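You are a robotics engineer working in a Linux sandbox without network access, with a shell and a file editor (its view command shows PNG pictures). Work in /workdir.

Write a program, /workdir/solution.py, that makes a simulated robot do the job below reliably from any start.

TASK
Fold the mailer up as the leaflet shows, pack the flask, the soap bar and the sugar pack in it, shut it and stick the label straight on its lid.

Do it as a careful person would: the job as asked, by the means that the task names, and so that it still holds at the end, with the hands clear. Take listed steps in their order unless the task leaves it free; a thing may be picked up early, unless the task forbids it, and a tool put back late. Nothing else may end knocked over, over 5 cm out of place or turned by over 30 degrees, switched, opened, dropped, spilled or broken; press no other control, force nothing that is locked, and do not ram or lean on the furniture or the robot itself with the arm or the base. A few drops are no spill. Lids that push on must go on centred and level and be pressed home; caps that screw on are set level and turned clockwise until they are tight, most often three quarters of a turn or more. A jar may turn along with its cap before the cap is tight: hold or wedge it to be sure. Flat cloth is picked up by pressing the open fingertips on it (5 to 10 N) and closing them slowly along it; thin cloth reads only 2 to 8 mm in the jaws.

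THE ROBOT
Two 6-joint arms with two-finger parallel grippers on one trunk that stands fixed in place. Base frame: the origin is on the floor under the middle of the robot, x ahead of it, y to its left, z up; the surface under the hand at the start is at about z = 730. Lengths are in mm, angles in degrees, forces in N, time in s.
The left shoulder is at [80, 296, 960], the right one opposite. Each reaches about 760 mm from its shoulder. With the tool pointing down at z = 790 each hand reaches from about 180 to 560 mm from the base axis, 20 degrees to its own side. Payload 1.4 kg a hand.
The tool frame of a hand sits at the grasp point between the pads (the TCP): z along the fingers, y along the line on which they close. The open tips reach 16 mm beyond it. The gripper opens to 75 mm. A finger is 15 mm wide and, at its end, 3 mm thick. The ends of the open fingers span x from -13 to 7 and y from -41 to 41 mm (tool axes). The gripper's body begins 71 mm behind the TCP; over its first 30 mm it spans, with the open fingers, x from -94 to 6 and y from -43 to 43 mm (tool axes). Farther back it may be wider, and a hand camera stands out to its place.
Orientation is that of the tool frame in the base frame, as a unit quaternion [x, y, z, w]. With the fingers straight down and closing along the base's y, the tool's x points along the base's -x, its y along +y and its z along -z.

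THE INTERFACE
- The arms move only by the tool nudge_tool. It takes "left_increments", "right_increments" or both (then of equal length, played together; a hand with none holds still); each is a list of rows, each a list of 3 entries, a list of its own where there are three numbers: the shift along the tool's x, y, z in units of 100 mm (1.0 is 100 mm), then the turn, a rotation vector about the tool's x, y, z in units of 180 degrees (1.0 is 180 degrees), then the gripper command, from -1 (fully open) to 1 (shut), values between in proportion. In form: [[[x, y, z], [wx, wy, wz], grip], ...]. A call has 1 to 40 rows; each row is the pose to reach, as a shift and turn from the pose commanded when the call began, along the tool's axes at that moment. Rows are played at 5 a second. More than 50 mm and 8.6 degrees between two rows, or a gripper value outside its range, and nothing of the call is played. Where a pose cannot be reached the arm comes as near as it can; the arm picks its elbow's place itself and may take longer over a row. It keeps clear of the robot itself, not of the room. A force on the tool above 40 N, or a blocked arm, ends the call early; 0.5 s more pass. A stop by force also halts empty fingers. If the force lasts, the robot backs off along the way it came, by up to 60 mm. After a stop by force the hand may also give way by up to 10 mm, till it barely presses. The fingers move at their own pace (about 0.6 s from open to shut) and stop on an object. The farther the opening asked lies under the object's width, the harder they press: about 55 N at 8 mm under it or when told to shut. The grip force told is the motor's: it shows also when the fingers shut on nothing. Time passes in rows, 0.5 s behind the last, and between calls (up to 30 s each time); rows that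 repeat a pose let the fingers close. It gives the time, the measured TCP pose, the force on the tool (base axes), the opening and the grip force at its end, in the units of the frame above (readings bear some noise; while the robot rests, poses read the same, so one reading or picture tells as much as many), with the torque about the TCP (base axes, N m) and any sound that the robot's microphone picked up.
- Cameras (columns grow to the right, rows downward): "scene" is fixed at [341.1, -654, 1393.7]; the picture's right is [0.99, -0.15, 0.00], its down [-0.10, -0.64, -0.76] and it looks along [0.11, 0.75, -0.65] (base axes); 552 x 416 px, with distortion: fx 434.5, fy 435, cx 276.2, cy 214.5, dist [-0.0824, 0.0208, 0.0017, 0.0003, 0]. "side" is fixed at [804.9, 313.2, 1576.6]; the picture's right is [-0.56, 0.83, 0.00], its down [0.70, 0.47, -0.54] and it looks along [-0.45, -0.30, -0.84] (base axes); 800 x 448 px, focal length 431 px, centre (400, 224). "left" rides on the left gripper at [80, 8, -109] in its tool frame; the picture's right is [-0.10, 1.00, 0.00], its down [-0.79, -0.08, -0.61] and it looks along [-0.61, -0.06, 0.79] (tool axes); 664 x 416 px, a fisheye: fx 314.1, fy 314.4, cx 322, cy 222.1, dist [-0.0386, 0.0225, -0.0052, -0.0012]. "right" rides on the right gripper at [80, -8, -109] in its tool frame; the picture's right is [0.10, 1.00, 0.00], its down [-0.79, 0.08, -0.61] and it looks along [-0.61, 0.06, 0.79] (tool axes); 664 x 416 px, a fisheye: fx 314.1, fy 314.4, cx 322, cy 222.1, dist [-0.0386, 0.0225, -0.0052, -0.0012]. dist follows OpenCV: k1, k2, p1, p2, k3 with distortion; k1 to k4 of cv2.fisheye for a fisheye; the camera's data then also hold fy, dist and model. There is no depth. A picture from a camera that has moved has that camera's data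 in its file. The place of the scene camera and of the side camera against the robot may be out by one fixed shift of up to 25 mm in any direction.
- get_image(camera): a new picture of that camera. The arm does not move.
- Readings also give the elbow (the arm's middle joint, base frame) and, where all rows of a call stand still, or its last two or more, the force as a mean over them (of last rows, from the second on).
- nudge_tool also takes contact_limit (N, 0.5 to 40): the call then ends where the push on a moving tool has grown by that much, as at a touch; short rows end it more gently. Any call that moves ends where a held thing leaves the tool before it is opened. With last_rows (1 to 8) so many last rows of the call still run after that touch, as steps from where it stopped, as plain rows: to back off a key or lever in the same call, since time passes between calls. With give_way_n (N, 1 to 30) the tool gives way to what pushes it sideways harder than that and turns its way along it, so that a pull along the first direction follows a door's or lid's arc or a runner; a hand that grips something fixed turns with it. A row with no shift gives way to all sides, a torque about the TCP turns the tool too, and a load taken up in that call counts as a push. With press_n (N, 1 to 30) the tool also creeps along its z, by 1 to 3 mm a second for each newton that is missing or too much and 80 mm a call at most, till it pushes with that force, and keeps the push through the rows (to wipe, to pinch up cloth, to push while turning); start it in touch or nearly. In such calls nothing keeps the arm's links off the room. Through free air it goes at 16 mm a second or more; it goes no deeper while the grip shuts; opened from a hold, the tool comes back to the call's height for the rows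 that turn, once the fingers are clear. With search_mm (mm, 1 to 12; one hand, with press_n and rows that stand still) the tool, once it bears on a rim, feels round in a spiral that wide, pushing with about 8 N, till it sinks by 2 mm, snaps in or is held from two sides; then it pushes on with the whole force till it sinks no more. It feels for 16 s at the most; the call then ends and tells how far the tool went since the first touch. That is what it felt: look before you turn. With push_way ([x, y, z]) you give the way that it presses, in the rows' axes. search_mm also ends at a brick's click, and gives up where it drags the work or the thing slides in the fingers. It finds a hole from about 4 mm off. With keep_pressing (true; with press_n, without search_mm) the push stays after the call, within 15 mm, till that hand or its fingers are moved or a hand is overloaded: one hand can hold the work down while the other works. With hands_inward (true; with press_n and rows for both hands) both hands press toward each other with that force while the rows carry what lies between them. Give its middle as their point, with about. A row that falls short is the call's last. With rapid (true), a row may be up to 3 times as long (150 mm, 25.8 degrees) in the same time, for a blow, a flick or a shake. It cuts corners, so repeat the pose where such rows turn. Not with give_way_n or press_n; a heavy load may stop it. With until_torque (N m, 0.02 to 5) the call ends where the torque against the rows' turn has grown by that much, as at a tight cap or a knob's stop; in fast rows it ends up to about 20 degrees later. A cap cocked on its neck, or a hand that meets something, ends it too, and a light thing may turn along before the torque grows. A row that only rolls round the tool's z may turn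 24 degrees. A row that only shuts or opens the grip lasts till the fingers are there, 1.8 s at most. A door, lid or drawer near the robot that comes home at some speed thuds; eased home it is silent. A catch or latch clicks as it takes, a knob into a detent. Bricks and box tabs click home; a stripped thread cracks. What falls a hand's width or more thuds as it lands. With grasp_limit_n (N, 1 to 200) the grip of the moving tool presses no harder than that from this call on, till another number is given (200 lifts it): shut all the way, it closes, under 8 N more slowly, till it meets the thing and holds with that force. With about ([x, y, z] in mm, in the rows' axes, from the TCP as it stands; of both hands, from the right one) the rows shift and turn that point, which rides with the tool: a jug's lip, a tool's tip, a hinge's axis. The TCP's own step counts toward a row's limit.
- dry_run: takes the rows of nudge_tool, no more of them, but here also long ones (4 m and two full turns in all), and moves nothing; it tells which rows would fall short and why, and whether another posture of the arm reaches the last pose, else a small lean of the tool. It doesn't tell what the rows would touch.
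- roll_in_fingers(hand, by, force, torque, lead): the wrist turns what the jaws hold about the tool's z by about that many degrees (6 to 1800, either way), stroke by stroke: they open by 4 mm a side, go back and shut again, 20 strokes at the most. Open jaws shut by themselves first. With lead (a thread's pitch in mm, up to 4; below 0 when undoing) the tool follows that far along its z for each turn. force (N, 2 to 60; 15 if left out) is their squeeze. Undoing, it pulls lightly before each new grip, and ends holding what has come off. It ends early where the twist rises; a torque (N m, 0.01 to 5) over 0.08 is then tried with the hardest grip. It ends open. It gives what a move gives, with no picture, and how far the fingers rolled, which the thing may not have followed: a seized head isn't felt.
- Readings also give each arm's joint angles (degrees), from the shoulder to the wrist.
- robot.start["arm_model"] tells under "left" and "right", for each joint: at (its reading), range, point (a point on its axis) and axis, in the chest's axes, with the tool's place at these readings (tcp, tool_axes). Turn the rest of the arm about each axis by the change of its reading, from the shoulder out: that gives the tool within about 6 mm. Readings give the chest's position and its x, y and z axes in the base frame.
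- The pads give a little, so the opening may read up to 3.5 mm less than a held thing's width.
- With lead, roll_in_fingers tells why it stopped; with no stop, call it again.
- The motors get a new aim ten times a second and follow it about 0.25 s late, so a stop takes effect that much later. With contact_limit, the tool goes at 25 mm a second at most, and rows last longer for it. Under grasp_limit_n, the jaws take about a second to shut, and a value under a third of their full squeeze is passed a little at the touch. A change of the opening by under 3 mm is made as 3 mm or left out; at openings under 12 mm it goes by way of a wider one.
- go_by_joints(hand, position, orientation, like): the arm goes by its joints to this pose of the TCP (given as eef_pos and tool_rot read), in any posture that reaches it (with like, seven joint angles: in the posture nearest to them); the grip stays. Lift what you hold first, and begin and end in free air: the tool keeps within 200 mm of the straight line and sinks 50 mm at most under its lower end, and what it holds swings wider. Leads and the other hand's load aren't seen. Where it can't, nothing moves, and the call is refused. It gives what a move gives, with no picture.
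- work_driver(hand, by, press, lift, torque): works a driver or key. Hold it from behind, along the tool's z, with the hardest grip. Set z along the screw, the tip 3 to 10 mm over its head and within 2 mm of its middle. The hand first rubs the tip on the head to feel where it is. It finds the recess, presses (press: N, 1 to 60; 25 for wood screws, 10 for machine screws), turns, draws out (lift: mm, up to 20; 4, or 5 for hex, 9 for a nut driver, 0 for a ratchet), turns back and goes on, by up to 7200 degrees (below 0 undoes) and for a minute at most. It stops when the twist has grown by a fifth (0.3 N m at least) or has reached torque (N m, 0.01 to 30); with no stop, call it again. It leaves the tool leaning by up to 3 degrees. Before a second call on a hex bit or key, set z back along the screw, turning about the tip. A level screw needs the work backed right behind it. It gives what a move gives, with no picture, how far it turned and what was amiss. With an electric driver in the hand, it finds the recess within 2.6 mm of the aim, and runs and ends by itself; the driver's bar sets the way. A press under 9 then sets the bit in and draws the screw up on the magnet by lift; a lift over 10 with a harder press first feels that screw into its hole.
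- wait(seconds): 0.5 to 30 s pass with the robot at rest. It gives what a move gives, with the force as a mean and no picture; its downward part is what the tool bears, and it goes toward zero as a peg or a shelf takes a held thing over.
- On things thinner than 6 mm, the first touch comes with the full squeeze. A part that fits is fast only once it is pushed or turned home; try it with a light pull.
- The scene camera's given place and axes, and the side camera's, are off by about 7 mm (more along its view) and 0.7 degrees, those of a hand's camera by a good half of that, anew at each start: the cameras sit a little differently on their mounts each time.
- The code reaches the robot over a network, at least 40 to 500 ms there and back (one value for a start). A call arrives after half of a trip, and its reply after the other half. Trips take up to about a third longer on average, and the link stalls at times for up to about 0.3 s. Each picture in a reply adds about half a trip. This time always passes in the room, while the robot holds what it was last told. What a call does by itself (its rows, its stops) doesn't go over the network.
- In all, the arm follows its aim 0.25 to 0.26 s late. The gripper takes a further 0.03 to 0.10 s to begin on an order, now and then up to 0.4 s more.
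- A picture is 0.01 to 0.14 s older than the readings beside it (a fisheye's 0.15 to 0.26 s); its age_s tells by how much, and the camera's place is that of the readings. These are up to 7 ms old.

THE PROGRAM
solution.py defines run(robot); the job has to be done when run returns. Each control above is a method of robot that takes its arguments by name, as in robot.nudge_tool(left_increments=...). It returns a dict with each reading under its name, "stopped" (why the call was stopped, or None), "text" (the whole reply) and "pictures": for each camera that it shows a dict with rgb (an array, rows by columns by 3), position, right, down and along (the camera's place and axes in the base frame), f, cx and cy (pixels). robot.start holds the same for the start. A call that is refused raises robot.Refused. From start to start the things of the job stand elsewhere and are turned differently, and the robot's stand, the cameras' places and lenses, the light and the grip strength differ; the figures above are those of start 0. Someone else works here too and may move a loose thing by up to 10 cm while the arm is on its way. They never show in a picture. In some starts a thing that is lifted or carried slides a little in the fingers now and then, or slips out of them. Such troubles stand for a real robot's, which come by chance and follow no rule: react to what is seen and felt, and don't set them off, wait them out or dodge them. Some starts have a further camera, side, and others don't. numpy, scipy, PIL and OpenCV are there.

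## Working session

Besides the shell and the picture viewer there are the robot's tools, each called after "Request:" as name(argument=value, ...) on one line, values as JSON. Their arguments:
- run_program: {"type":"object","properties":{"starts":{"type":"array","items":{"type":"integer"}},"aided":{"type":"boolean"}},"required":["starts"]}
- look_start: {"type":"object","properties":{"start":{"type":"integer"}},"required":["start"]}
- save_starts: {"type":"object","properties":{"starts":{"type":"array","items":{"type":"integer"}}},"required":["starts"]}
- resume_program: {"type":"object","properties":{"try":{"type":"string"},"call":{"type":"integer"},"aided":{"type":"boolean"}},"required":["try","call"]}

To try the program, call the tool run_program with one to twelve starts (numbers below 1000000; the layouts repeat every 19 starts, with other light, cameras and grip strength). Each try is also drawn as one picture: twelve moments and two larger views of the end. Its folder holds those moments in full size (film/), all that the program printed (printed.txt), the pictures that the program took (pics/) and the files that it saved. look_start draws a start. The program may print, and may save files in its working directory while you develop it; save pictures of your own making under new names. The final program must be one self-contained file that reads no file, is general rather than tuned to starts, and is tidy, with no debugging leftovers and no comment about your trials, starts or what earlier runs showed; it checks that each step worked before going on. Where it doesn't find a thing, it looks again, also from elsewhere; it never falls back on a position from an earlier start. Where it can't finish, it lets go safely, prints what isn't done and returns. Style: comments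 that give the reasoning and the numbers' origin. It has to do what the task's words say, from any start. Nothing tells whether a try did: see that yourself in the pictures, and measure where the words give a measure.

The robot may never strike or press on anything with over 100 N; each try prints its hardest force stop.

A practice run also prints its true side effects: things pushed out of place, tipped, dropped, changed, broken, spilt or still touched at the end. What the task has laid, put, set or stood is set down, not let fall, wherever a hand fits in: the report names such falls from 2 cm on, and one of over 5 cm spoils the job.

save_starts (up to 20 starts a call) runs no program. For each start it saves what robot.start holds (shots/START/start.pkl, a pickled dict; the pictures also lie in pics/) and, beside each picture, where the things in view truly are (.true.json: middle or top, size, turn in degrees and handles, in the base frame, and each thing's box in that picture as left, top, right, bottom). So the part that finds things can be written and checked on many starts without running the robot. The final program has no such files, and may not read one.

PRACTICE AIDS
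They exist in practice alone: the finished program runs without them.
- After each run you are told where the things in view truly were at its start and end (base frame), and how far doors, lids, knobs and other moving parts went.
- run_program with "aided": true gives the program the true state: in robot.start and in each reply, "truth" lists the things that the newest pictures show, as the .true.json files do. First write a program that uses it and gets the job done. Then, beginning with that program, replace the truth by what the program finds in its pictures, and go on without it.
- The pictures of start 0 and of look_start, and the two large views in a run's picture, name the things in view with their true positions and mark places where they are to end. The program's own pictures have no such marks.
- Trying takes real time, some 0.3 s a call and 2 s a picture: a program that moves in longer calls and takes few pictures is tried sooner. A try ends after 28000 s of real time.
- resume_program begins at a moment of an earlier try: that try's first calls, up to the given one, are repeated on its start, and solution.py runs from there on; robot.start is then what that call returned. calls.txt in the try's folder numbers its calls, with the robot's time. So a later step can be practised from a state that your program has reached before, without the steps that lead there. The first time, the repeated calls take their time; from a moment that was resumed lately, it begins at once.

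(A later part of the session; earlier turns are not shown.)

```bash
cd /workdir && python3 - <<'E'
s=open('src/find.py').read()
a=s.index('# What things look like')
s=s[:a]+'''# What things look like from above, print reading along x: rectangles (x from, x to, y from, y to; mm),
# their colours after white balance, and how far their sides go down.
WOOD, PAPER = (112, 120, 116), (215, 215, 210)
LOOKS = {
    'flask': (((-46.5, 33, -22, 22), (195, 195, 175), 16), ((-37, 24, 0, 16.5), (105, 155, 110), 0), ((33, 46.5, -8, 8), (55, 135, 70), 16)),
    'soap bar': (((-37, 37, -23, 23), (215, 160, 180), 20), ((-37, 37, 0, 23), (205, 105, 140), 0)),
    'sugar pack': (((-35, 35, -24, 24), (205, 135, 45), 20), ((-35, 35, 0, 24), (170, 100, 60), 0)),
    'label': (((-60, 60, 2, 118), (62, 64, 72), 75), ((-42.5, 42.5, -23, 23), PAPER, 0), ((11, 36, -15, 3), (140, 140, 137), 0)),
}
ITEMS = {'flask': (93, 44, 20), 'soap bar': (74, 46, 20), 'sugar pack': (70, 48, 20)}
FEEDER_SIZE = (120, 118, 75)        # its middle lies 59 mm behind the label's


def tones(colour):
    """Two hues and the brightness, against the table's. They level off, so that glare and shade change little."""
    red, green, blue = np.moveaxis(np.log((colour + 15.0) / np.add(WOOD, 15)), -1, 0)
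    return np.float32(np.stack([np.tanh(KK * (red - green)), np.tanh(KB * (blue - green)), KW * np.tanh(1.5 * green)], -1))
KK, KB, KW = 4, 2.5, 0.7


def paint(looks, slope, step):
    """A thing as it shows in the plane of its top, seen along rays of this slope (x and y by z). Also gives the first pixel's place."""
    patches = [(np.add(rect, np.repeat(slope * depth * t, 2)), 0.7 * np.array(colour)) for t in np.linspace(1, 0.2, 5)
               for rect, colour, depth in looks if depth] + [look[:2] for look in looks]
    rects = np.array([rect for rect, _ in patches])
    xs, ys = [np.arange(rects[:, k].min() - 10, rects[:, k + 1].max() + 10, step) for k in (0, 2)]
    drawing = np.full((len(xs), len(ys), 3), WOOD, float)
    for (a, b, c, d), colour in patches:
        share = np.outer(*[np.clip(np.minimum(v - low, high - v) / step + 0.5, 0, 1) for v, low, high in ((xs, a, b), (ys, c, d))])
        drawing += share[..., None] * (colour - drawing)
    return drawing, np.array([xs[0], ys[0], 0])


def match(picture, looks, T, reach, step, turns):
    """Lay a thing's looks over the picture, in the plane of pose T: up to `reach` from T and at these turns.
    Returns the best correlation and the pose that gives it."""
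    eye = apply(inv(T), picture.T[:3, 3])
    slope = eye / max(eye[2] + looks[0][2], np.hypot(*eye[:2]) / 1.5)
    drawing, corner = paint(looks, np.zeros(2), step)
    half = int((reach + np.linalg.norm(corner[:2] + step * np.array(drawing.shape[:2])) + looks[0][2] * np.hypot(*slope[:2])) / step)
    span = np.arange(-half, half + 1) * step
    grid = plane(T, span, span)
    colours, seen = picture.sample(grid, cv2.blur(picture.colour, (3, 3)))
    colours[~seen | (picture.sample(grid, picture.covered)[0] > 0)] = WOOD
    view, best = tones(cv2.GaussianBlur(colours, None, 1.5 / step)), (0, T)
    for turn in turns:
        drawing, corner = paint(looks, (slope @ rot('z', turn))[:2], step)
        template = tones(cv2.GaussianBlur(drawing, None, 1.5 / step))
        turned = cv2.warpAffine(view, cv2.getRotationMatrix2D((half, half), -turn, 1), view.shape[:2], borderMode=cv2.BORDER_REPLICATE)
        contrast = cv2.matchTemplate(turned, template, cv2.TM_CCOEFF) / np.sum((template - template.mean((0, 1))) ** 2)
        scores = cv2.matchTemplate(turned, template, cv2.TM_CCOEFF_NORMED) * np.clip(contrast / 0.6, 0, 1)
        xs, ys = span[:scores.shape[0]] - corner[0], span[:scores.shape[1]] - corner[1]
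        i, j = np.unravel_index(np.argmax(scores - (np.hypot(xs[:, None], ys) > reach)), scores.shape)
        if scores[i, j] > best[0]:
            best = scores[i, j], T @ pose(R=rot('z', turn)) @ pose([xs[i], ys[j], 0])
    return best


def find(picture, looks, T, reach):
    """As match, at all turns, from coarse to fine."""
    every = np.arange(0.0, 360, 10)
    for stage in ((reach, 4, every), (25, 3, every), (8, 1.5, np.arange(-9, 9.1, 1.5)), (3, 1, np.arange(-2, 2.1, 0.5))):
        score, T = match(picture, looks, T, *stage)
    return score, T
'''
open('src/find.py','w').write(s)
E
time python3 tools/itemset.py 73,64:1,64:4,64:7,64:10,64:15 "flask,soap bar,sugar pack,label"
```

```text
flask 10 score min/med 0.62 0.83 err [4.2 0.6] BAD
soap bar 10 score min/med 0.39 0.83 err [4.9 0.8] BAD
sugar pack 7 score min/med 0.55 0.82 err [3.1 0.6] BAD
label 7 score min/med 0.53 0.71 err [3.9 3.1] BAD
real	0m34.834s
user	0m34.548s
sys	0m0.520s
```

```bash
cd /workdir && python3 - <<'E'
s=open('src/pack.py').read()
s=s.replace("(57, 6, -15)","(57, 10, -15)").replace("(-57, 6, 15)","(-57, 10, 15)")
s=s.replace("""        self.picture(hand)
        self.go(hand, T, hold=0)
""","""        T = pose(6 * self.tracker.M[:3, 1]) @ T
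        self.go(hand, T, speed=3)
""")
open('src/pack.py','w').write(s)
s=open('exp/p1.py').read()
s+='''    d.mark('packed')
    b.hold_lid('left'); b.fold_tuck('right'); d.mark('tuck')
    if not MOCK and now(d)['tuck'] < 90: return
    b.fold_wing('right'); b.let_go('left', 35, 85); d.mark('wing')
    b.park('left'); b.look('left', 'scene', moved=8)
    b.hold_front('right', 45); b.go('right', b.here('right'), push=-6 * UP); b.fold_wing('left')
    b.let_go('right'); b.park('right'); b.look('right', 'scene', moved=5); d.mark('wings'); d.verbose = True
    b.tip_lid('left'); b.look('right', 'scene', moved=4); d.mark('tipped')
    b.tuck_in('left')
    b.look('right', 'scene', moved=10)
    b.go('left', b.here('left'), push=-10 * UP); b.dwell(); b.go('left', b.here('left')); b.go('left', pose([0, 0, 90]) @ b.here('left'))
    b.look('right', 'scene', moved=5)
'''
open('exp/p1.py','w').write(s)
E
python3 tools/build.py p1 63 end && python3 tools/mock.py | grep -E "BAD|mock|Fail|Err|line"
```

```text
resume 063_start12 call 509
mock ok, calls 186, 40 s
```

Request:
resume_program(try="063_start12", call=509, aided=true)

```text
start 12: the program ran to its end; ended at 1833 s after 187 calls; force stops 0; side effects: none; picture: runs/074_start12/film.png
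truly, at the start (base frame, mm): mailer middle [333.0, 29.0, 731.0], turned -96.0 degrees; flask middle [311.0, 352.0, 740.0], turned 73.0 degrees; mailer inside top [337.0, 28.0, 733.0], turned -96.0 degrees; soap bar middle [614.0, 364.0, 740.0], turned 105.0 degrees; sugar pack middle [465.0, 290.0, 740.0], turned -25.0 degrees; label middle [519.0, -341.0, 805.0], turned -88.0 degrees; mailer left inner wall middle [355.0, 231.0, 731.0], turned to 0.0 degrees (shut 90.0, open 0.0); mailer right front ear middle [231.0, -87.0, 731.0], turned to -0.0 degrees (shut 90.0, open 0.0); mailer right outer wall middle [318.0, -106.0, 731.0], turned to -0.0 degrees (shut 90.0, open 0.0); mailer front wall middle [243.0, 38.0, 731.0], turned to 0.0 degrees (shut 90.0, open 0.0); mailer left wall top middle [351.0, 197.0, 731.0], turned to 0.0 degrees (shut 90.0, open 0.0); mailer right wall top middle [315.0, -140.0, 731.0], turned to 0.0 degrees (shut 90.0, open 0.0); mailer right inner wall middle [311.0, -174.0, 731.0], turned to 0.0 degrees (shut 90.0, open 0.0); mailer left outer wall middle [347.0, 163.0, 731.0], turned to -0.0 degrees (shut 90.0, open 0.0); mailer right back ear middle [408.0, -106.0, 731.0], turned to 0.0 degrees (shut 90.0, open 0.0); mailer back wall middle [423.0, 19.0, 731.0], turned to -0.0 degrees (shut 90.0, open 0.0)
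truly, at the end (base frame, mm): mailer middle [326.0, -107.0, 731.0], turned -111.0 degrees; mailer inside top [329.0, -108.0, 733.0], turned -111.0 degrees; soap bar middle [310.0, -164.0, 743.0], turned 160.0 degrees; sugar pack middle [352.0, -56.0, 743.0], turned -25.0 degrees; label middle [519.0, -341.0, 805.0], turned -88.0 degrees; mailer tuck flap middle [280.0, -89.0, 828.0], turned to 103.7 degrees (shut 90.0, open 0.0); mailer lid middle [334.0, -110.0, 825.0], turned to 57.4 degrees (shut 90.0, open 0.0); mailer left lid wing middle [355.0, -21.0, 805.0], turned to 94.5 degrees (shut 90.0, open 0.0); mailer front wall middle [270.0, -85.0, 763.0], turned to 89.5 degrees (shut 90.0, open 0.0); mailer right lid wing middle [290.0, -188.0, 805.0], turned to 98.2 degrees (shut 90.0, open 0.0); mailer left wall top middle [362.0, -13.0, 795.0], turned to 80.5 degrees (shut 90.0, open 0.0); mailer right wall top middle [289.0, -200.0, 795.0], turned to 80.6 degrees (shut 90.0, open 0.0); mailer left inner wall middle [361.0, -17.0, 765.0], turned to 98.8 degrees (shut 90.0, open 0.0); mailer left outer wall middle [363.0, -10.0, 763.0], turned to 89.6 degrees (shut 90.0, open 0.0); mailer back wall middle [380.0, -128.0, 763.0], turned to 91.1 degrees (shut 90.0, open 0.0); mailer right outer wall middle [288.0, -203.0, 763.0], turned to 89.6 degrees (shut 90.0, open 0.0)
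truly, parts that move: mailer left inner wall turns from 90 (shut) to 0 (open) degrees: 0 at the start, 0 to 99 on the way, 98.8 at the end; mailer right front ear turns from 90 (shut) to 0 (open) degrees: -0 at the start, -0 to 89.5 on the way, 89.5 at the end; mailer right outer wall turns from 90 (shut) to 0 (open) degrees: -0 at the start, -0 to 89.6 on the way, 89.6 at the end; mailer front wall turns from 90 (shut) to 0 (open) degrees: 0 at the start, 0 to 90.7 on the way, 89.5 at the end; mailer left wall top turns from 90 (shut) to 0 (open) degrees: 0 at the start, 0 to 80.5 on the way, 80.5 at the end; mailer right wall top turns from 90 (shut) to 0 (open) degrees: 0 at the start, 0 to 80.6 on the way, 80.6 at the end; mailer right inner wall turns from 90 (shut) to 0 (open) degrees: 0 at the start, 0 to 98.9 on the way, 98.7 at the end; mailer left outer wall turns from 90 (shut) to 0 (open) degrees: -0 at the start, -0 to 89.6 on the way, 89.6 at the end
```

```bash
cd /workdir && python3 tools/lg.py 74; python3 tools/pics.py 74 scene,right,left 4 0.6 -8:
```

```text
[514] the soap bar ('left', (0, 0, 20), 90, 25) 1.0
[522] [533.0, 363.0, 740.0]
[524] the soap bar (-1, 33) 1.0
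[530] width 45.8
[542] soap bar [55 5 13] 269.0 0
[544] the sugar pack (1, 33) 1.0
[550] width 47.7
[562] sugar pack [-55 8 13] 85.0 0
[564] the flask (1, 33) 1.0
[570] width 43.8
[582] flask [2 10 13] 90.0 0
[586] MARK packed
[586] the lid (168, 40, 1) 0.23
[592] the tuck flap (35,) -0.19
[604] look ('right',) [121] [249] [356 -111 -108] {'tuck': 46}  M347,-109,732 -108 bw=90 fw=90 lbe=90 lfe=90 liw=99 low=90 lwt=80 tf=45
[604] the tuck (50, -130, 1) 1.0
[616] look ('right',) [96] [120] [355 -110 -109] {'tuck': 105, 'lid': 0}  M343,-110,731 -108 l=-2 tf=104
[616] MARK tuck
[616] the right wing (170, 198, -1) 0.3
[629] look ('right',) [129] [260] [354 -114 -108] {'right wing': 94, 'lid': 0}  M340,-112,731 -108 rbe=90 riw=99 rlw=99 row=90 rwt=80
[631] MARK wing
[634] the front wall (34,) 1.0
[641] the left wing (164, -20, -1) 0.53
[653] look ('left',) [90] [190] [353 -104 -110] {'left wing': 94, 'lid': 0}  M337,-111,731 -108 llw=95
[659] MARK wings
[659] the lid (-1,) 1.0
[661] look ('left',) [92] [115] [349 -106 -109] {}  l=0 tf=98
[662] l [1 103 157] f40.4 
[663] l [1 102 156] f40.0 
[664] l [3 70 152] f39.9 bw=91 l=14
[665] l [-1 38 134] f40.4 l=34
[666] l [-5 14 123] f40.2 M331,-108,731 -110 l=43
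[667] l [-6 2 124] f39.9 M326,-106,733 -111 t1 l=44
[668] l [-7 -15 108] f41.0 M321,-105,732 -111 l=55
[670] l [2 2 131] f40.5 M321,-105,731 -111 l=40
[671] l [3 48 200] f41.0 l=32
[672] look ('left',) [115] [158] [334 -101 -112] {'lid': 30}  
[674] look ('right', 'scene') [130, 142] [228, 252] [334 -102 -112] {}  
[674] MARK tipped
[674] the lid (30,) 0.9
[676] look ('left',) [96] [121] [334 -103 -112] {}  
[677] l [-0 -33 190][-0 11 186] f0.1 
[678] l [0 -32 164][0 13 159] f0.0 
[679] l [1 -30 143][1 15 139] f0.3 tf=100
[680] l [1 -30 143][1 15 139] f0.7 
[681] l [-4 -43 122][-4 2 124] f0.4 l=44 tf=104
[682] l [-5 -45 105][-5 -9 114] f2.8 M320,-104,731 -111 l=53 tf=116
[683] ODD ['stopped in row 2 (left hand): the held thing left the tool; the comman']
[684] ODD ['stopped in row 5 (left hand): the held thing left the tool; the comman']
[685] l [-4 -49 90][-4 -21 102] f0.2 M325,-107,731 -111 l=66 tf=107
[686] l [-4 -49 72][-4 -26 85] f1.0 l=79 tf=114
[687] l [-0 -73 98][-0 -13 89] f1.1 M326,-107,731 -111 l=74 tf=103
[688] l [-1 -77 74][-0 -16 66] f0.1 l=92
[690] look ('right', 'scene') [125, 155] [338, 254] [339 -104 -112] {}  
[691] l [-1 -82 74][-1 -22 65] f0.1 
[693] l [-0 -82 75][0 -22 66] f0.0 
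[694] l [-3 -89 164][-3 -29 154] f0.1 l=61
[696] look ('right', 'scene') [144, 165] [283, 278] [339 -105 -112] {}  l=57
[696] MARK end
8
```

View /workdir/v/a.png

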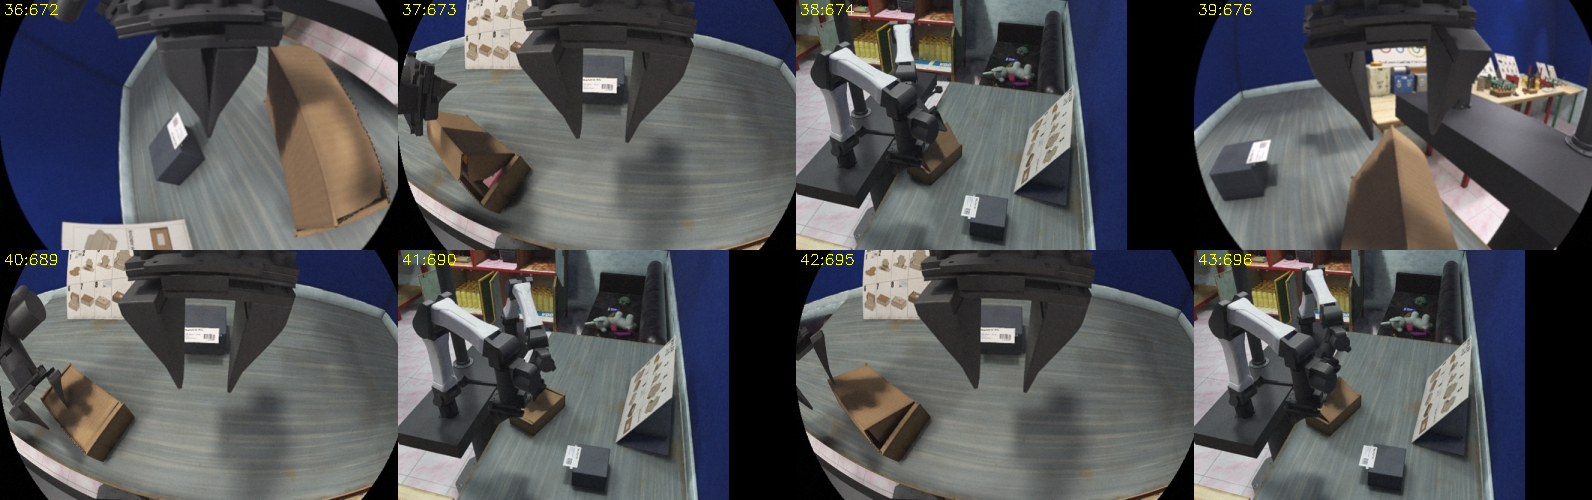

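```bash
cd /workdir && cat > /tmp/t3.py <<'E'
import sys; sys.path.insert(0,'/workdir/tools')
from lib import *
run=sys.argv[1]; lo,hi=map(int,sys.argv[2:4])
S=states(run); TT=truths(run); b=up(bot_from(run,'end')); n0=min(S)
for n in range(lo,hi+1):
    st,ex,r,nm,kw=S[n]; set_state(b,ex); m=TT[n-n0]['mailer']
    print(n,nm[:5],[len(v) if k.endswith('ments') else v for k,v in kw.items()],m['centre'],m['yaw'],b.tracker.x[b.tracker.block['mailer'][[0,1,5]]].round(),*[apply(inv(b.tracker.M)@b.arms[h].true_pose(),TIP).round() for h in HANDS])
E
python3 /tmp/t3.py 74 578 587
```

```text
578 nudge [6] [345.0, -109.0, 731.0] -108.0 [ 358. -106. -108.] [ 3.  6. 14.] [274.  41. 226.]
579 nudge [6] [345.0, -109.0, 731.0] -108.0 [ 358. -106. -108.] [ 4.  6. 14.] [274.  40. 226.]
580 nudge [5] [345.0, -109.0, 731.0] -108.0 [ 358. -106. -108.] [ 5. 12. 13.] [274.  40. 226.]
581 nudge [10] [345.0, -109.0, 731.0] -108.0 [ 358. -106. -108.] [ 4. 14. 13.] [274.  40. 226.]
582 get_i ['left'] [345.0, -109.0, 731.0] -108.0 [ 358. -106. -108.] [ -0. -12.  92.] [274.  40. 226.]
583 nudge [8] [345.0, -109.0, 731.0] -108.0 [ 357. -107. -108.] [ -2. -11.  92.] [272.  41. 226.]
584 get_i ['left'] [345.0, -109.0, 731.0] -108.0 [ 357. -107. -108.] [ 27. -76. 142.] [272.  41. 226.]
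585 nudge [24] [345.0, -109.0, 731.0] -108.0 [ 357. -107. -108.] [ 27. -76. 142.] [272.  41. 226.]
586 get_i ['scene'] [345.0, -109.0, 731.0] -108.0 [ 357. -107. -108.] [-449. -195.  227.] [272.  41. 226.]
587 nudge [17] [345.0, -109.0, 731.0] -108.0 [ 358. -106. -108.] [-448. -196.  227.] [273.  41. 226.]
```

```bash
cd /workdir && python3 /tmp/t3.py 74 530 578 | awk '{k=$4 $5} k!=p{print last; print} {p=k; last=$0}' | cut -c1-130 | tail -8; cat > /tmp/t4.py <<'E'
import sys; sys.path.insert(0,'/workdir/tools')
from lib import *
S=states('74')
for n in (532,552,572):
    print(n,S[n][3],[len(v) for v in S[n][4].values()])
E
python3 /tmp/t4.py
```

```text
553 nudge [24] [341.0, -100.0, 731.0] -103.0 [381. -22. -96.] [-320.   68.  105.] [362. -30. 226.]
554 get_i ['left'] [342.0, -100.0, 731.0] -103.0 [381. -22. -96.] [-39.   9.  99.] [362. -30. 226.]
569 nudge [6] [342.0, -100.0, 731.0] -103.0 [ 355.  -98. -104.] [-437. -137.   26.] [284.  24. 226.]
570 nudge [9, 10] [342.0, -100.0, 731.0] -103.0 [ 355.  -98. -104.] [-437. -134.    6.] [284.  24. 226.]
570 nudge [9, 10] [342.0, -100.0, 731.0] -103.0 [ 355.  -98. -104.] [-437. -134.    6.] [284.  24. 226.]
571 nudge [8] [342.0, -100.0, 731.0] -103.0 [ 355.  -98. -104.] [-438. -131.   10.] [284.  24. 226.]
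572 get_i ['left'] [342.0, -100.0, 731.0] -103.0 [ 355.  -98. -104.] [-437. -133.  109.] [284.  24. 226.]
573 nudge [22] [345.0, -109.0, 731.0] -108.0 [ 355.  -98. -104.] [-437. -133.  109.] [284.  24. 226.]
532 get_image [4]
552 get_image [4]
572 get_image [4]
```

```bash
cd /workdir && python3 - <<'E'
s=open('src/arm.py').read()
s=s.replace("        self.straight = self","        self.load = np.zeros((0, 3))        # points of what the hand carries, in the tool frame\n        self.straight = self")
open('src/arm.py','w').write(s)
s=open('src/shape.py').read()
s=s.replace("both(ROUGH_FINGER, opening), PALM])","both(ROUGH_FINGER, opening), PALM, arm.load])").replace("2 * len(ROUGH_FINGER) + len(PALM):]","2 * len(ROUGH_FINGER) + len(PALM) + len(arm.load):]")
open('src/shape.py','w').write(s)
for f in ('exp/common.py','tools/lib.py'):
    s=open(f).read(); s=s.replace("a.straight = a.chain(STRAIGHT);","a.straight = a.chain(STRAIGHT); a.load = np.zeros((0, 3));").replace("a.straight=a.chain(STRAIGHT);","a.straight=a.chain(STRAIGHT); a.load=np.zeros((0,3));"); open(f,'w').write(s)
s=open('src/pack.py').read()
s=s.replace("        del self.things[name]\n","        del self.things[name]\n        self.arms[hand].load = apply(inv(self.grip(*grip)), thing.skin())\n")
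s=s.replace("        self.go(hand, T, opening=self.arms[hand].width + 7, hold=4)\n","        self.go(hand, T, opening=self.arms[hand].width + 7, hold=4)\n        self.arms[hand].load = np.zeros((0, 3))\n")
open('src/pack.py','w').write(s)
s=open('src/shape.py').read()
s=s.replace("    def distance(self, points):","    def skin(self):\n        x, y = self.size[:2] / 2\n        return slab((0, -x, x, -y, y), (self.size[2], -x, x, -y, y), 15)\n\n    def distance(self, points):")
open('src/shape.py','w').write(s)
s=open('src/fold.py').read()
open('exp/fold_v8.py','w').write(s)
a=s.index("        self.fold_flap(hand, 'tuck'"); b=s.index("    def fold_wing")
s=s[:a]+'\n'+s[b:]
a=s.index("    def tip_lid")
s=s[:a]+'''    # The angles of lid and tuck flap, the hand's lean towards the front, its opening, and its push to the back and upwards (N).
    NIP = ((2, 62, -12, 54, -0.5, -2), (5, 80, -15, 54, 0.3, -4.5), (9, 96, -18, 54, 1.0, -6.2), (14, 108, -20, 54, 1.8, -7.5),
           (14, 110, -20, 42, 1.8, -7.5))
    SHUT = ((14, 110, -20, 42, 0.5, -3), (30, 110, -4, 42, 0.7, -2.6), (45, 110, 11, 42, 0.7, -2.3), (58, 110, 24, 42, 0.7, -2.2),
            (68, 110, 32, 42, 0.7, -2.2))

    def shut(self, hand):
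        """Only the tuck flap's spring keeps the lid shut, so it is folded no further than it must be to pass the front wall.
        One fingertip pushes it down, the jaws nip the fold, and so they lead it into the box."""
        s = SIDES[hand]

        def place(pitch, lid, tuck, lean, opening):
            R = rot('x', lean) @ upright(-90 + s * 90, pitch)
            tip = [5, -np.sign(R[1, 1]) * opening / 2, 16]
            flap = panel_poses(np.eye(4), {'back': 90, 'lid': lid, 'tuck': tuck})['tuck']
            return self.at(apply(flap, [0, PANELS['tuck'].at[1] + 36, 0]), R, tip), opening, tip

        def first(pitch):
            return place(pitch, self.tracker.angles['lid'], self.tracker.angles['tuck'], -10, 54)[0]

        def rating(pitch):
            return self.rate(hand, [(pose(30 * UP) @ first(pitch), 54)] + [place(pitch, *step[:4])[:2] for step in self.SHUT[::2]])

        pitch, = self.choose([(20,), (30,), (40,), (50,)], rating, 'the lid')
        self.travel(hand, pose(30 * UP) @ first(pitch), 54)
        self.look(hand, moved=2)
        self.creep(hand, first(pitch), 30 * UP)
        for *state, back, up in self.NIP + self.SHUT:
            T, opening, tip = place(pitch, *state)
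            self.go(hand, T, opening=[opening], speed=6, push=self.tracker.M[:3, :3] @ [0, back, up], point=tip, grasp_limit_n=200)
        for angle, lean, opening, force in ((70, 30, 60, 2.5), (73, -10, 60, 3), (90, -10, 60, 5), (90, -10, 60, 10)):
            R = rot('x', lean) @ upright(-90 + s * 90, pitch)
            tip = [5, np.sign(R[1, 1]) * opening / 2, 16]
            lid = panel_poses(np.eye(4), {'back': 90, 'lid': angle})['lid']
            self.go(hand, self.at(apply(lid, [0, PANELS['tuck'].at[1] - 34, 0]), R, tip), opening=[opening], speed=6, push=-force * UP, point=tip)
'''
open('src/fold.py','w').write(s)
s=open('exp/p1.py').read()
s=s.replace("    if not MOCK and now(d)['tuck'] < 90: return\n","").replace("    b.tip_lid('left'); b.look('right', 'scene', moved=4); d.mark('tipped')\n    b.tuck_in('left')","    b.shut('left')").replace("b.peer('left', b.tracker.M[:3, 3]); ","")
open('exp/p1.py','w').write(s)
E
python3 tools/build.py p1 63 end && python3 tools/mock.py | grep -E "BAD|mock|Fail|Err|line|lid"
```

```text
resume 063_start12 call 509
[538] BAD left ['pack:1603', 'experiment:1725'] {'table': -5}
[539] BAD left ['pack:1604', 'experiment:1725'] {'table': -5}
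[540] BAD left ['pack:1606', 'experiment:1725'] {'table': -5}
[541] BAD left ['pack:1607', 'experiment:1725'] {'table': -5}
[559] BAD left ['pack:1603', 'experiment:1725'] {'table': -5}
[560] BAD left ['pack:1604', 'experiment:1725'] {'table': -5}
[561] BAD left ['pack:1606', 'experiment:1725'] {'table': -5}
[562] BAD left ['pack:1607', 'experiment:1725'] {'table': -5}
[579] BAD left ['pack:1603', 'experiment:1725'] {'table': -5}
[580] BAD left ['pack:1604', 'experiment:1725'] {'table': -5}
[581] BAD left ['pack:1606', 'experiment:1725'] {'table': -5}
[582] BAD left ['pack:1607', 'experiment:1725'] {'table': -5}
[586] the lid (168, 40, 1) 0.28
[646] the lid (50,) 1.0
mock ok, calls 164, 51 s
```

Request:
resume_program(try="063_start12", call=509, aided=true)

```text
start 12: the program ran to its end; ended at 1788 s after 164 calls; force stops 0; side effects: none; picture: runs/075_start12/film.png
truly, at the start (base frame, mm): mailer middle [333.0, 29.0, 731.0], turned -96.0 degrees; flask middle [311.0, 352.0, 740.0], turned 73.0 degrees; mailer inside top [337.0, 28.0, 733.0], turned -96.0 degrees; soap bar middle [614.0, 364.0, 740.0], turned 105.0 degrees; sugar pack middle [465.0, 290.0, 740.0], turned -25.0 degrees; label middle [519.0, -341.0, 805.0], turned -88.0 degrees; mailer left inner wall middle [355.0, 231.0, 731.0], turned to 0.0 degrees (shut 90.0, open 0.0); mailer right front ear middle [231.0, -87.0, 731.0], turned to -0.0 degrees (shut 90.0, open 0.0); mailer right outer wall middle [318.0, -106.0, 731.0], turned to -0.0 degrees (shut 90.0, open 0.0); mailer front wall middle [243.0, 38.0, 731.0], turned to 0.0 degrees (shut 90.0, open 0.0); mailer left wall top middle [351.0, 197.0, 731.0], turned to 0.0 degrees (shut 90.0, open 0.0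); mailer right wall top middle [315.0, -140.0, 731.0], turned to 0.0 degrees (shut 90.0, open 0.0); mailer right inner wall middle [311.0, -174.0, 731.0], turned to 0.0 degrees (shut 90.0, open 0.0); mailer left outer wall middle [347.0, 163.0, 731.0], turned to -0.0 degrees (shut 90.0, open 0.0); mailer right back ear middle [408.0, -106.0, 731.0], turned to 0.0 degrees (shut 90.0, open 0.0); mailer back wall middle [423.0, 19.0, 731.0], turned to -0.0 degrees (shut 90.0, open 0.0)
truly, at the end (base frame, mm): mailer middle [298.0, 1.0, 731.0], turned -89.0 degrees; flask middle [308.0, 1.0, 743.0], turned 1.0 degrees; mailer inside top [302.0, 1.0, 733.0], turned -89.0 degrees; soap bar middle [315.0, -57.0, 743.0], turned -177.0 degrees; sugar pack middle [313.0, 59.0, 743.0], turned -1.0 degrees; label middle [519.0, -341.0, 805.0], turned -88.0 degrees; mailer lid middle [311.0, 1.0, 831.0], turned to 49.1 degrees (shut 90.0, open 0.0); mailer tuck flap middle [239.0, 0.0, 866.0], turned to 44.1 degrees (shut 90.0, open 0.0); mailer left lid wing middle [294.0, 90.0, 814.0], turned to 97.3 degrees (shut 90.0, open 0.0); mailer right lid wing middle [297.0, -88.0, 814.0], turned to 96.9 degrees (shut 90.0, open 0.0); mailer left wall top middle [296.0, 101.0, 795.0], turned to 80.4 degrees (shut 90.0, open 0.0); mailer back wall middle [356.0, 2.0, 763.0], turned to 91.2 degrees (shut 90.0, open 0.0); mailer right wall top middle [299.0, -99.0, 795.0], turned to 80.5 degrees (shut 90.0, open 0.0); mailer front wall middle [239.0, 0.0, 763.0], turned to 90.1 degrees (shut 90.0, open 0.0); mailer left inner wall middle [296.0, 97.0, 765.0], turned to 98.9 degrees (shut 90.0, open 0.0); mailer left outer wall middle [296.0, 104.0, 763.0], turned to 89.6 degrees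 (shut 90.0, open 0.0)
truly, parts that move: mailer left inner wall turns from 90 (shut) to 0 (open) degrees: 0 at the start, 0 to 99 on the way, 98.9 at the end; mailer right front ear turns from 90 (shut) to 0 (open) degrees: -0 at the start, -0 to 89.5 on the way, 89.5 at the end; mailer right outer wall turns from 90 (shut) to 0 (open) degrees: -0 at the start, -0 to 89.6 on the way, 89.6 at the end; mailer front wall turns from 90 (shut) to 0 (open) degrees: 0 at the start, 0 to 90.1 on the way, 90.1 at the end; mailer left wall top turns from 90 (shut) to 0 (open) degrees: 0 at the start, 0 to 80.4 on the way, 80.4 at the end; mailer right wall top turns from 90 (shut) to 0 (open) degrees: 0 at the start, 0 to 80.5 on the way, 80.5 at the end; mailer right inner wall turns from 90 (shut) to 0 (open) degrees: 0 at the start, 0 to 98.9 on the way, 98.8 at the end; mailer left outer wall turns from 90 (shut) to 0 (open) degrees: -0 at the start, -0 to 89.6 on the way, 89.6 at the end
```

```bash
cd /workdir && sed -i "s/'table':np.min(x\[:,2\]-x\[:,3\])-738/'table':np.min(x[:,2]-x[:,3])-738+9*bool(len(a.load))/" tools/mock.py; python3 tools/lg.py 75 540; python3 tools/pics.py 75 scene,right,left 3 0.6 -5:
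```

```text
[543] soap bar [55 10 13] 269.0 0
[546] the sugar pack (1, 33) 1.0
[552] width 47.7
[564] sugar pack [-55 12 13] 90.0 0
[566] the flask (1, 33) 1.0
[572] width 43.8
[584] flask [-0 10 13] 89.0 0
[586] MARK packed
[586] the lid (168, 40, 1) 0.28
[592] the tuck flap (35,) 0.76
[604] look ('right',) [124] [249] [387 3 -92] {'tuck': 46}  M377,3,731 -92 bw=90 fw=90 lbe=90 lfe=90 liw=99 low=90 lwt=80 tf=45
[604] MARK tuck
[604] the right wing (164, 190, 1) 0.72
[616] look ('right',) [68] [147] [386 -1 -92] {'right wing': 94, 'lid': 0}  M371,0,731 -93 l=-2 rbe=90 rfe=90 riw=99 rlw=97 row=90 rwt=80
[618] MARK wing
[621] the front wall (18,) 0.28
[628] the left wing (164, -20, -1) 0.49
[640] look ('left',) [121] [193] [385 9 -92] {'left wing': 94, 'lid': 0}  M368,0,731 -92 llw=98
[646] MARK wings
[646] the lid (50,) 1.0
[648] look ('left',) [68] [103] [377 0 -92] {}  tf=42
[649] l [3 39 238][3 92 228] f0.0 
[650] l [4 41 227][4 94 218] f0.1 
[651] l [3 39 210][3 92 200] f0.0 l=2 tf=46
[652] l [2 27 193][2 80 182] f0.1 l=11
[653] l [1 24 178][0 77 166] f0.1 l=20
[654] l [-1 19 158][-2 71 144] f0.0 M365,1,731 -92 l=26
[655] l [-0 21 142][-1 73 128] f0.0 M363,1,731 -92 l=29
[656] l [-5 23 133][-6 64 122] f0.0 M354,2,731 -91 l=24
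[657] l [-7 15 136][-8 55 124] f0.0 M339,3,731 -90 l=18
[658] l [-2 -13 136][-3 28 135] f0.0 M317,1,731 -89 l=22
[659] l [0 -33 120][-0 8 129] f0.0 M309,1,731 -89 l=37
[660] l [3 -38 101][2 -2 119] f0.0 l=52
[661] l [4 -45 83][3 -11 106] f0.0 l=74
[662] l [4 -65 72][2 -14 104] f0.0 M298,1,731 -89 l=86 tf=44
[663] l [-1 -80 98][-2 -21 86] f0.0 l=69
[664] l [2 -75 80][1 -15 71] f0.1 l=81
[665] l [1 -76 79][0 -16 70] f0.0 
[667] look ('right', 'scene') [139, 83] [254, 150] [310 2 -90] {}  
[668] l [0 -6 77][2 54 69] f0.0 
[670] l [4 -6 82][6 54 74] f0.0 l=79
[671] l [1 -14 172][3 46 162] f0.1 l=49
[673] look ('right', 'scene') [145, 130] [231, 205] [311 4 -90] {}  
[673] MARK end
5
```

View /workdir/v/a.png

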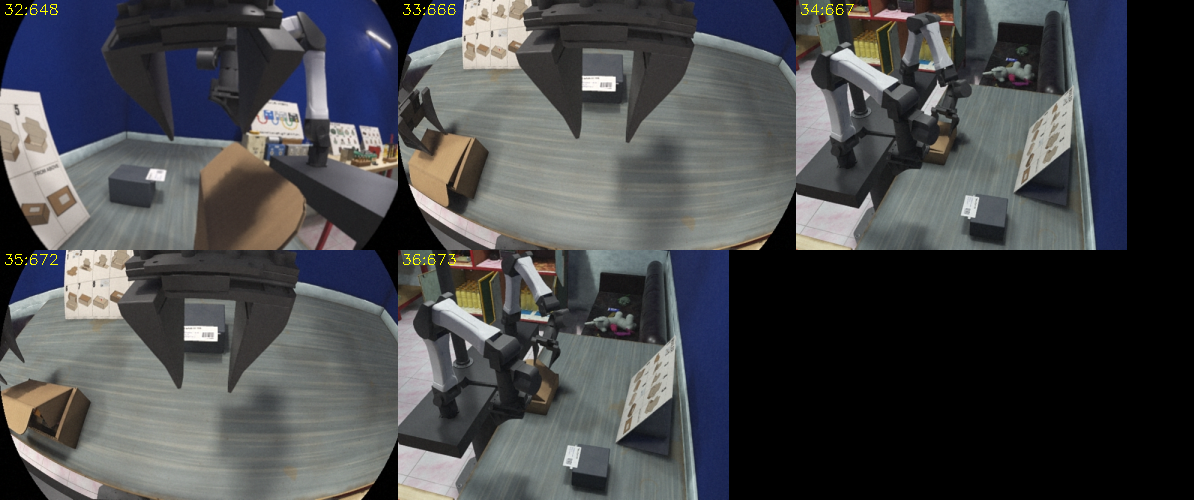

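```bash
cd /workdir && cat > /tmp/t4.py <<'E'
import sys; sys.path.insert(0,'/workdir/tools')
from lib import *
run=sys.argv[1]; S=states(run); b=up(bot_from(run,'end')); h=sys.argv[4]
for n in range(int(sys.argv[2]),int(sys.argv[3])+1):
    st,ex,r,nm,kw=S[n]; set_state(b,ex)
    print(n,nm[:4],*[f'{k}={st.get(k,0):.0f}' for k in sys.argv[5].split(',')],(b.tracker.M[:3,:3].T@force(b,h,ex[h]['told'],ex[h]['q'])).round(1),r.get('time'))
E
python3 /tmp/t4.py 74 605 615 right tuck,lid
```

```text
605 nudg tuck=45 lid=-2 [ 3.2 -5.3  4. ] 1551.4
606 get_ tuck=45 lid=-2 [ 0.8 -1.1  2.3] None
607 nudg tuck=46 lid=-2 [ 0.9 -1.   2.3] 1555.3
608 nudg tuck=55 lid=-1 [-2.   0.5 -3.6] 1557.5
609 nudg tuck=77 lid=-1 [-1.  -0.1 -2.1] 1559.7
610 nudg tuck=96 lid=-1 [-2.5 -0.3 -7.4] 1561.9
611 nudg tuck=124 lid=-1 [-1.7 -0.1 -8.9] 1564.2
612 nudg tuck=133 lid=-1 [-1.5 -0.2 -9.3] 1566.4
613 nudg tuck=172 lid=-1 [-1.2  0.3 -5.5] 1570.0
614 wait tuck=172 lid=-1 [-1.8  1.   0.5] 1583.0
615 nudg tuck=104 lid=-2 [-1.9  1.1  0.1] 1587.9
```

```bash
cd /workdir && python3 - <<'E'
s=open('src/fold.py').read()
a=s.index("    # The angles of lid and tuck flap"); b=s.index("    SHUT = ")
s=s[:a]+'''    # The angles of lid and tuck flap, the hand's lean towards the front, its opening, and its push to the back and upwards (N).
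    NIP = ((8, 48, -10, 54, -1.0, -0.8), (16, 58, -10, 54, -0.6, -1.6), (16, 72, -12, 54, 0, -2.8), (13, 86, -16, 54, 0.7, -4.2),
           (10, 98, -20, 54, 1.4, -5.5), (10, 108, -22, 54, 2, -6.5), (10, 110, -22, 42, 2, -6.5))
'''+s[b:].replace("((14, 110, -20,","((12, 110, -22,")
open('src/fold.py','w').write(s)
E
cat > exp/p2.py <<'E'
def experiment(d):
    aid(); b = upgrade(d.restore()); b.look('right', 'scene', moved=1); d.verbose = True
    b.shut('left')
    b.look('right', 'scene', moved=10)
    b.dwell(); b.go('left', b.here('left')); b.go('left', pose([0, 0, 90]) @ b.here('left'))
    b.dwell(); b.look('right', 'scene', moved=5)
E
python3 tools/build.py p2 75 wings && python3 tools/mock.py | grep -E "BAD|mock|Fail|Err|line|lid"
```

```text
resume 075_start12 call 646
[648] the lid (50,) 1.0
mock ok, calls 31, 2 s
```

Request:
resume_program(try="075_start12", call=646, aided=true)

```text
start 12: the program ran to its end; ended at 1804 s after 31 calls; force stops 0; side effects: none; picture: runs/076_start12/film.png
truly, at the start (base frame, mm): mailer middle [333.0, 29.0, 731.0], turned -96.0 degrees; flask middle [311.0, 352.0, 740.0], turned 73.0 degrees; mailer inside top [337.0, 28.0, 733.0], turned -96.0 degrees; soap bar middle [614.0, 364.0, 740.0], turned 105.0 degrees; sugar pack middle [465.0, 290.0, 740.0], turned -25.0 degrees; label middle [519.0, -341.0, 805.0], turned -88.0 degrees; mailer left inner wall middle [355.0, 231.0, 731.0], turned to 0.0 degrees (shut 90.0, open 0.0); mailer right front ear middle [231.0, -87.0, 731.0], turned to -0.0 degrees (shut 90.0, open 0.0); mailer right outer wall middle [318.0, -106.0, 731.0], turned to -0.0 degrees (shut 90.0, open 0.0); mailer front wall middle [243.0, 38.0, 731.0], turned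 to 0.0 degrees (shut 90.0, open 0.0); mailer left wall top middle [351.0, 197.0, 731.0], turned to 0.0 degrees (shut 90.0, open 0.0); mailer right wall top middle [315.0, -140.0, 731.0], turned to 0.0 degrees (shut 90.0, open 0.0); mailer right inner wall middle [311.0, -174.0, 731.0], turned to 0.0 degrees (shut 90.0, open 0.0); mailer left outer wall middle [347.0, 163.0, 731.0], turned to -0.0 degrees (shut 90.0, open 0.0); mailer right back ear middle [408.0, -106.0, 731.0], turned to 0.0 degrees (shut 90.0, open 0.0); mailer back wall middle [423.0, 19.0, 731.0], turned to -0.0 degrees (shut 90.0, open 0.0)
truly, at the end (base frame, mm): mailer middle [313.0, 1.0, 731.0], turned -91.0 degrees; flask middle [323.0, 1.0, 743.0], turned -1.0 degrees; mailer inside top [317.0, 1.0, 733.0], turned -91.0 degrees; soap bar middle [327.0, -56.0, 743.0], turned -180.0 degrees; sugar pack middle [327.0, 59.0, 743.0], turned -2.0 degrees; label middle [519.0, -341.0, 805.0], turned -88.0 degrees; mailer lid middle [324.0, 1.0, 828.0], turned to 53.3 degrees (shut 90.0, open 0.0); mailer tuck flap middle [249.0, 2.0, 857.0], turned to 44.0 degrees (shut 90.0, open 0.0); mailer left lid wing middle [311.0, 90.0, 809.0], turned to 98.0 degrees (shut 90.0, open 0.0); mailer right lid wing middle [309.0, -88.0, 809.0], turned to 96.9 degrees (shut 90.0, open 0.0); mailer left wall top middle [314.0, 102.0, 795.0], turned to 80.4 degrees (shut 90.0, open 0.0); mailer back wall middle [371.0, 1.0, 763.0], turned to 91.2 degrees (shut 90.0, open 0.0); mailer right wall top middle [312.0, -99.0, 795.0], turned to 80.5 degrees (shut 90.0, open 0.0); mailer front wall middle [254.0, 2.0, 763.0], turned to 90.1 degrees (shut 90.0, open 0.0); mailer left inner wall middle [314.0, 98.0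, 765.0], turned to 98.9 degrees (shut 90.0, open 0.0); mailer left outer wall middle [314.0, 105.0, 763.0], turned to 89.6 degrees (shut 90.0, open 0.0)
truly, parts that move: mailer left inner wall turns from 90 (shut) to 0 (open) degrees: 0 at the start, 0 to 99 on the way, 98.9 at the end; mailer right front ear turns from 90 (shut) to 0 (open) degrees: -0 at the start, -0 to -0 on the way, -0 at the end; mailer right outer wall turns from 90 (shut) to 0 (open) degrees: -0 at the start, -0 to 89.6 on the way, 89.6 at the end; mailer front wall turns from 90 (shut) to 0 (open) degrees: 0 at the start, 0 to 90.1 on the way, 90.1 at the end; mailer left wall top turns from 90 (shut) to 0 (open) degrees: 0 at the start, 0 to 80.4 on the way, 80.4 at the end; mailer right wall top turns from 90 (shut) to 0 (open) degrees: 0 at the start, 0 to 80.5 on the way, 80.5 at the end; mailer right inner wall turns from 90 (shut) to 0 (open) degrees: 0 at the start, 0 to 98.9 on the way, 98.8 at the end; mailer left outer wall turns from 90 (shut) to 0 (open) degrees: -0 at the start, -0 to 89.6 on the way, 89.6 at the end
```

```bash
cd /workdir && python3 tools/lg.py 76
```

```text
[648] the lid (50,) 1.0
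[650] look ('left',) [71] [103] [379 2 -92] {}  M368,0,731 -92 bw=90 lbe=90 liw=99 llw=98 low=90 lwt=80 rlw=97 rwt=80 tf=42
[651] l [5 37 238][5 90 228] f0.1 
[652] l [5 39 224][5 92 215] f0.1 
[653] l [5 39 211][5 92 202] f0.0 tf=44
[654] l [3 12 202][3 65 192] f0.1 fw=90 l=9 tf=49
[655] l [5 -7 190][5 46 180] f0.1 l=13 tf=64
[656] l [5 -7 183][5 45 172] f0.2 l=17 tf=66
[657] l [3 9 174][3 61 162] f0.0 l=25 tf=48
[658] l [0 23 159][-0 74 144] f0.2 M367,0,731 -92 l=24 tf=45
[659] l [-1 28 150][-1 80 134] f0.1 
[660] l [-2 33 142][-3 73 130] f0.1 
[661] l [-2 21 143][-3 61 130] f0.1 M346,1,731 -92 l=16
[662] l [-2 -13 138][-2 28 136] f0.2 M318,1,731 -91 l=20
[663] l [2 -30 122][1 10 131] f0.0 M317,1,731 -91 l=38
[664] l [4 -39 101][3 -1 119] f0.0 l=56
[665] l [5 -47 81][4 -12 104] f0.0 l=78
[666] l [4 -62 73][2 -12 104] f0.0 M313,1,731 -91 l=86
[667] l [-2 -79 98][-3 -21 86] f0.0 l=72
[668] l [3 -71 81][2 -12 72] f0.0 l=81
[669] l [2 -72 79][1 -13 70] f0.0 l=85
[671] look ('right', 'scene') [152, 116] [276, 174] [326 4 -91] {}  
[673] l [4 -21 83][5 38 74] f0.1 l=80
[674] l [1 -26 172][2 32 162] f0.1 l=53
[677] look ('right', 'scene') [158, 141] [232, 216] [327 4 -91] {}  
[677] MARK end
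```

```bash
cd /workdir && cat > /tmp/t5.py <<'E'
import sys; sys.path.insert(0,'/workdir/tools')
from lib import *
b=up(bot_from('75','wings'))
for h,s in SIDES.items():
  for flip in (1,-1):
    for pitch in (50,60,70,80):
        out=[]
        for l,t in ((0,0),(0,44),(20,70),(40,100),(58,110),(68,110)):
            T=b.pinch_pose('tuck',(s*80,270),90+s*pitch,flip*s,{'lid':l,'tuck':t}); q=b.arms[h].solve(T,0); out.append(f'{b.rate(h,[(T,3)]):.1f}')
            if t==44: q0=q
        print(h,flip,pitch,*out,q0.round()[3:],q.round()[3:],nearest(b,h,T,3,{'lid':l,'tuck':t},4) if flip==-1 or h=='left' else '')
E
python3 /tmp/t5.py
```

```text
left 1 50 -7.4 -9.5 -4.9 1.0 1.0 1.0 [179.  38.  82.] [  8.  42. 103.] left wing:-0[6, -6, -10] tuck:0[-8, -2, 4] left top:0[-20, -4, -2] left inner:2[-20, -7, -2]
left 1 60 -7.2 -9.0 -4.2 1.0 1.0 1.0 [175.  29.  82.] [  0.  32. 103.] left wing:-1[-8, -6, 4] left inner:-0[-20, 7, -2] tuck:0[1, 1, -2] left front ear:0[-20, 7, -2]
left 1 70 -6.7 -8.9 -3.6 1.0 0.9 0.1 [173.  19.  80.] [-11.  23. 105.] left inner:-0[-20, -4, -2] left outer:-0[-22, 10, -10] left wing:0[-8, -6, 4] tuck:0[-8, -1, 4]
left 1 80 -5.5 -9.7 -3.0 -0.7 -0.6 -1.0 [181.  10.  66.] [-35.  13. 119.] left wing:-0[6, -7, -2] front:-0[-22, 10, -10] left outer:-0[-29, 10, -11] tuck:1[-5, -2, 10]
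left -1 50 -6.7 -5.5 -9.1 0.8 1.0 1.0 [-140.   35. -107.] [ 12.  45. -62.] tuck:0[1, 2, -2] left wing:0[6, 6, 4] lid:0[-20, 1, -19] front:5[6, -4, 16]
left -1 60 -6.7 -7.4 -6.9 1.0 1.0 1.0 [-159.   26. -108.] [  2.  35. -62.] lid:-0[-20, 2, -19] tuck:0[-15, 1, -10] left wing:0[1, 7, -2] front:6[6, -4, 16]
left -1 70 -6.4 -8.2 -5.6 1.0 1.0 0.8 [-167.   18. -111.] [-10.  25. -60.] tuck:0[-10, -2, -2] left wing:0[-4, 7, -2] lid:0[-29, -2, -10] front:6[6, -4, 16]
left -1 80 -5.6 -7.8 -4.8 0.4 0.3 -0.9 [-163.    9. -125.] [-32.  15. -49.] lid:-1[-29, 2, -10] tuck:0[-20, 1, -2] left wing:0[-4, 7, -2] left inner:5[6, 10, -10]
right 1 50 -7.6 -9.1 -4.3 0.8 0.3 0.3 [175.  37.  76.] [ -5.  45. 112.] 
right 1 60 -7.2 -8.9 -3.6 0.5 0.1 0.1 [174.  28.  73.] [-18.  36. 114.] 
right 1 70 -6.4 -9.2 -3.0 -0.7 -0.8 -0.6 [177.  19.  65.] [-36.  26. 121.] 
right 1 80 -4.5 -7.3 -2.1 -4.8 -3.1 -2.6 [-157.   11.   28.] [-70.  19. 140.] 
right -1 50 -6.9 -6.6 -7.8 1.0 1.0 1.0 [-151.   34. -114.] [  1.  49. -54.] tuck:0[1, 2, -2] lid:0[-20, 1, -19] right wing:0[6, -6, 4] front:5[6, 4, 16]
right -1 60 -6.7 -8.1 -5.8 1.0 1.0 1.0 [-165.   26. -117.] [-12.  39. -52.] lid:-0[-20, -1, -19] tuck:0[-5, -1, 10] right wing:0[1, -7, -2] front:6[6, 4, 16]
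right -1 70 -6.2 -8.1 -5.0 1.0 1.0 0.8 [-165.   18. -126.] [-29.  30. -47.] right wing:0[1, -7, -2] tuck:0[-3, -1, -2] lid:0[-29, -1, -11] front:6[6, 4, 16]
right -1 80 -4.9 -6.2 -0.5 0.8 0.3 -0.9 [-147.   11. -158.] [-60.  21. -33.] lid:-1[-29, -1, -11] tuck:0[6, -1, 4] right wing:0[-4, -7, -2] right inner:6[6, -10, -11]
```

```bash
cd /workdir && cat > /tmp/t5.py <<'E'
import sys; sys.path.insert(0,'/workdir/tools')
from lib import *
b=up(bot_from('75','wings'))
for h,s in SIDES.items():
    for pitch in (0,20,30,40):
        out=[]
        for l,t,lean in ((0,60,0),(0,60,10),(20,86,0),(20,110,-10),(20,110,0),(68,110,30),(68,110,42)):
            R=rot('x',lean)@upright(-90+s*90,pitch); tip=[5,-np.sign(R[1,1])*22,16]
            T=b.at(apply(panel_poses(np.eye(4),{'back':90,'lid':l,'tuck':t})['tuck'],[0,273,0]),R,tip); out.append(f'{b.rate(h,[(T,44)]):.1f}')
            if t==86: C=b.tracker.M[:3,:3].T@stiffness(b,h,b.arms[h].solve(T,0))@b.tracker.M[:3,:3]
        print(h,pitch,*out,C.round(1).tolist())
E
python3 /tmp/t5.py
```

```text
left 0 -4.1 -0.3 0.0 -2.5 0.2 1.0 0.6 [[6.5, 0.8, -0.6], [0.8, 6.4, 0.3], [-0.6, 0.3, 3.0]]
left 20 0.8 1.0 1.0 1.0 1.0 1.0 0.5 [[6.5, 1.0, 1.2], [1.0, 7.3, 1.2], [1.2, 1.2, 3.0]]
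left 30 1.0 1.0 1.0 1.0 1.0 1.0 0.8 [[6.0, 0.9, 1.9], [0.9, 7.6, 1.6], [1.9, 1.6, 3.4]]
left 40 1.0 1.0 1.0 1.0 1.0 1.0 1.0 [[5.2, 0.6, 2.4], [0.6, 7.6, 1.9], [2.4, 1.9, 3.9]]
right 0 -4.4 -0.5 0.1 -2.4 0.3 1.0 0.7 [[6.7, -0.7, 0.5], [-0.7, 6.3, 0.6], [0.5, 0.6, 3.1]]
right 20 1.0 1.0 1.0 1.0 1.0 1.0 0.6 [[6.8, -1.0, -1.5], [-1.0, 7.1, 1.4], [-1.5, 1.4, 3.3]]
right 30 1.0 1.0 1.0 1.0 1.0 1.0 0.5 [[6.3, -0.9, -2.3], [-0.9, 7.4, 1.9], [-2.3, 1.9, 3.7]]
right 40 1.0 1.0 1.0 1.0 1.0 1.0 1.0 [[5.5, -0.6, -2.8], [-0.6, 7.5, 2.2], [-2.8, 2.2, 4.4]]
```

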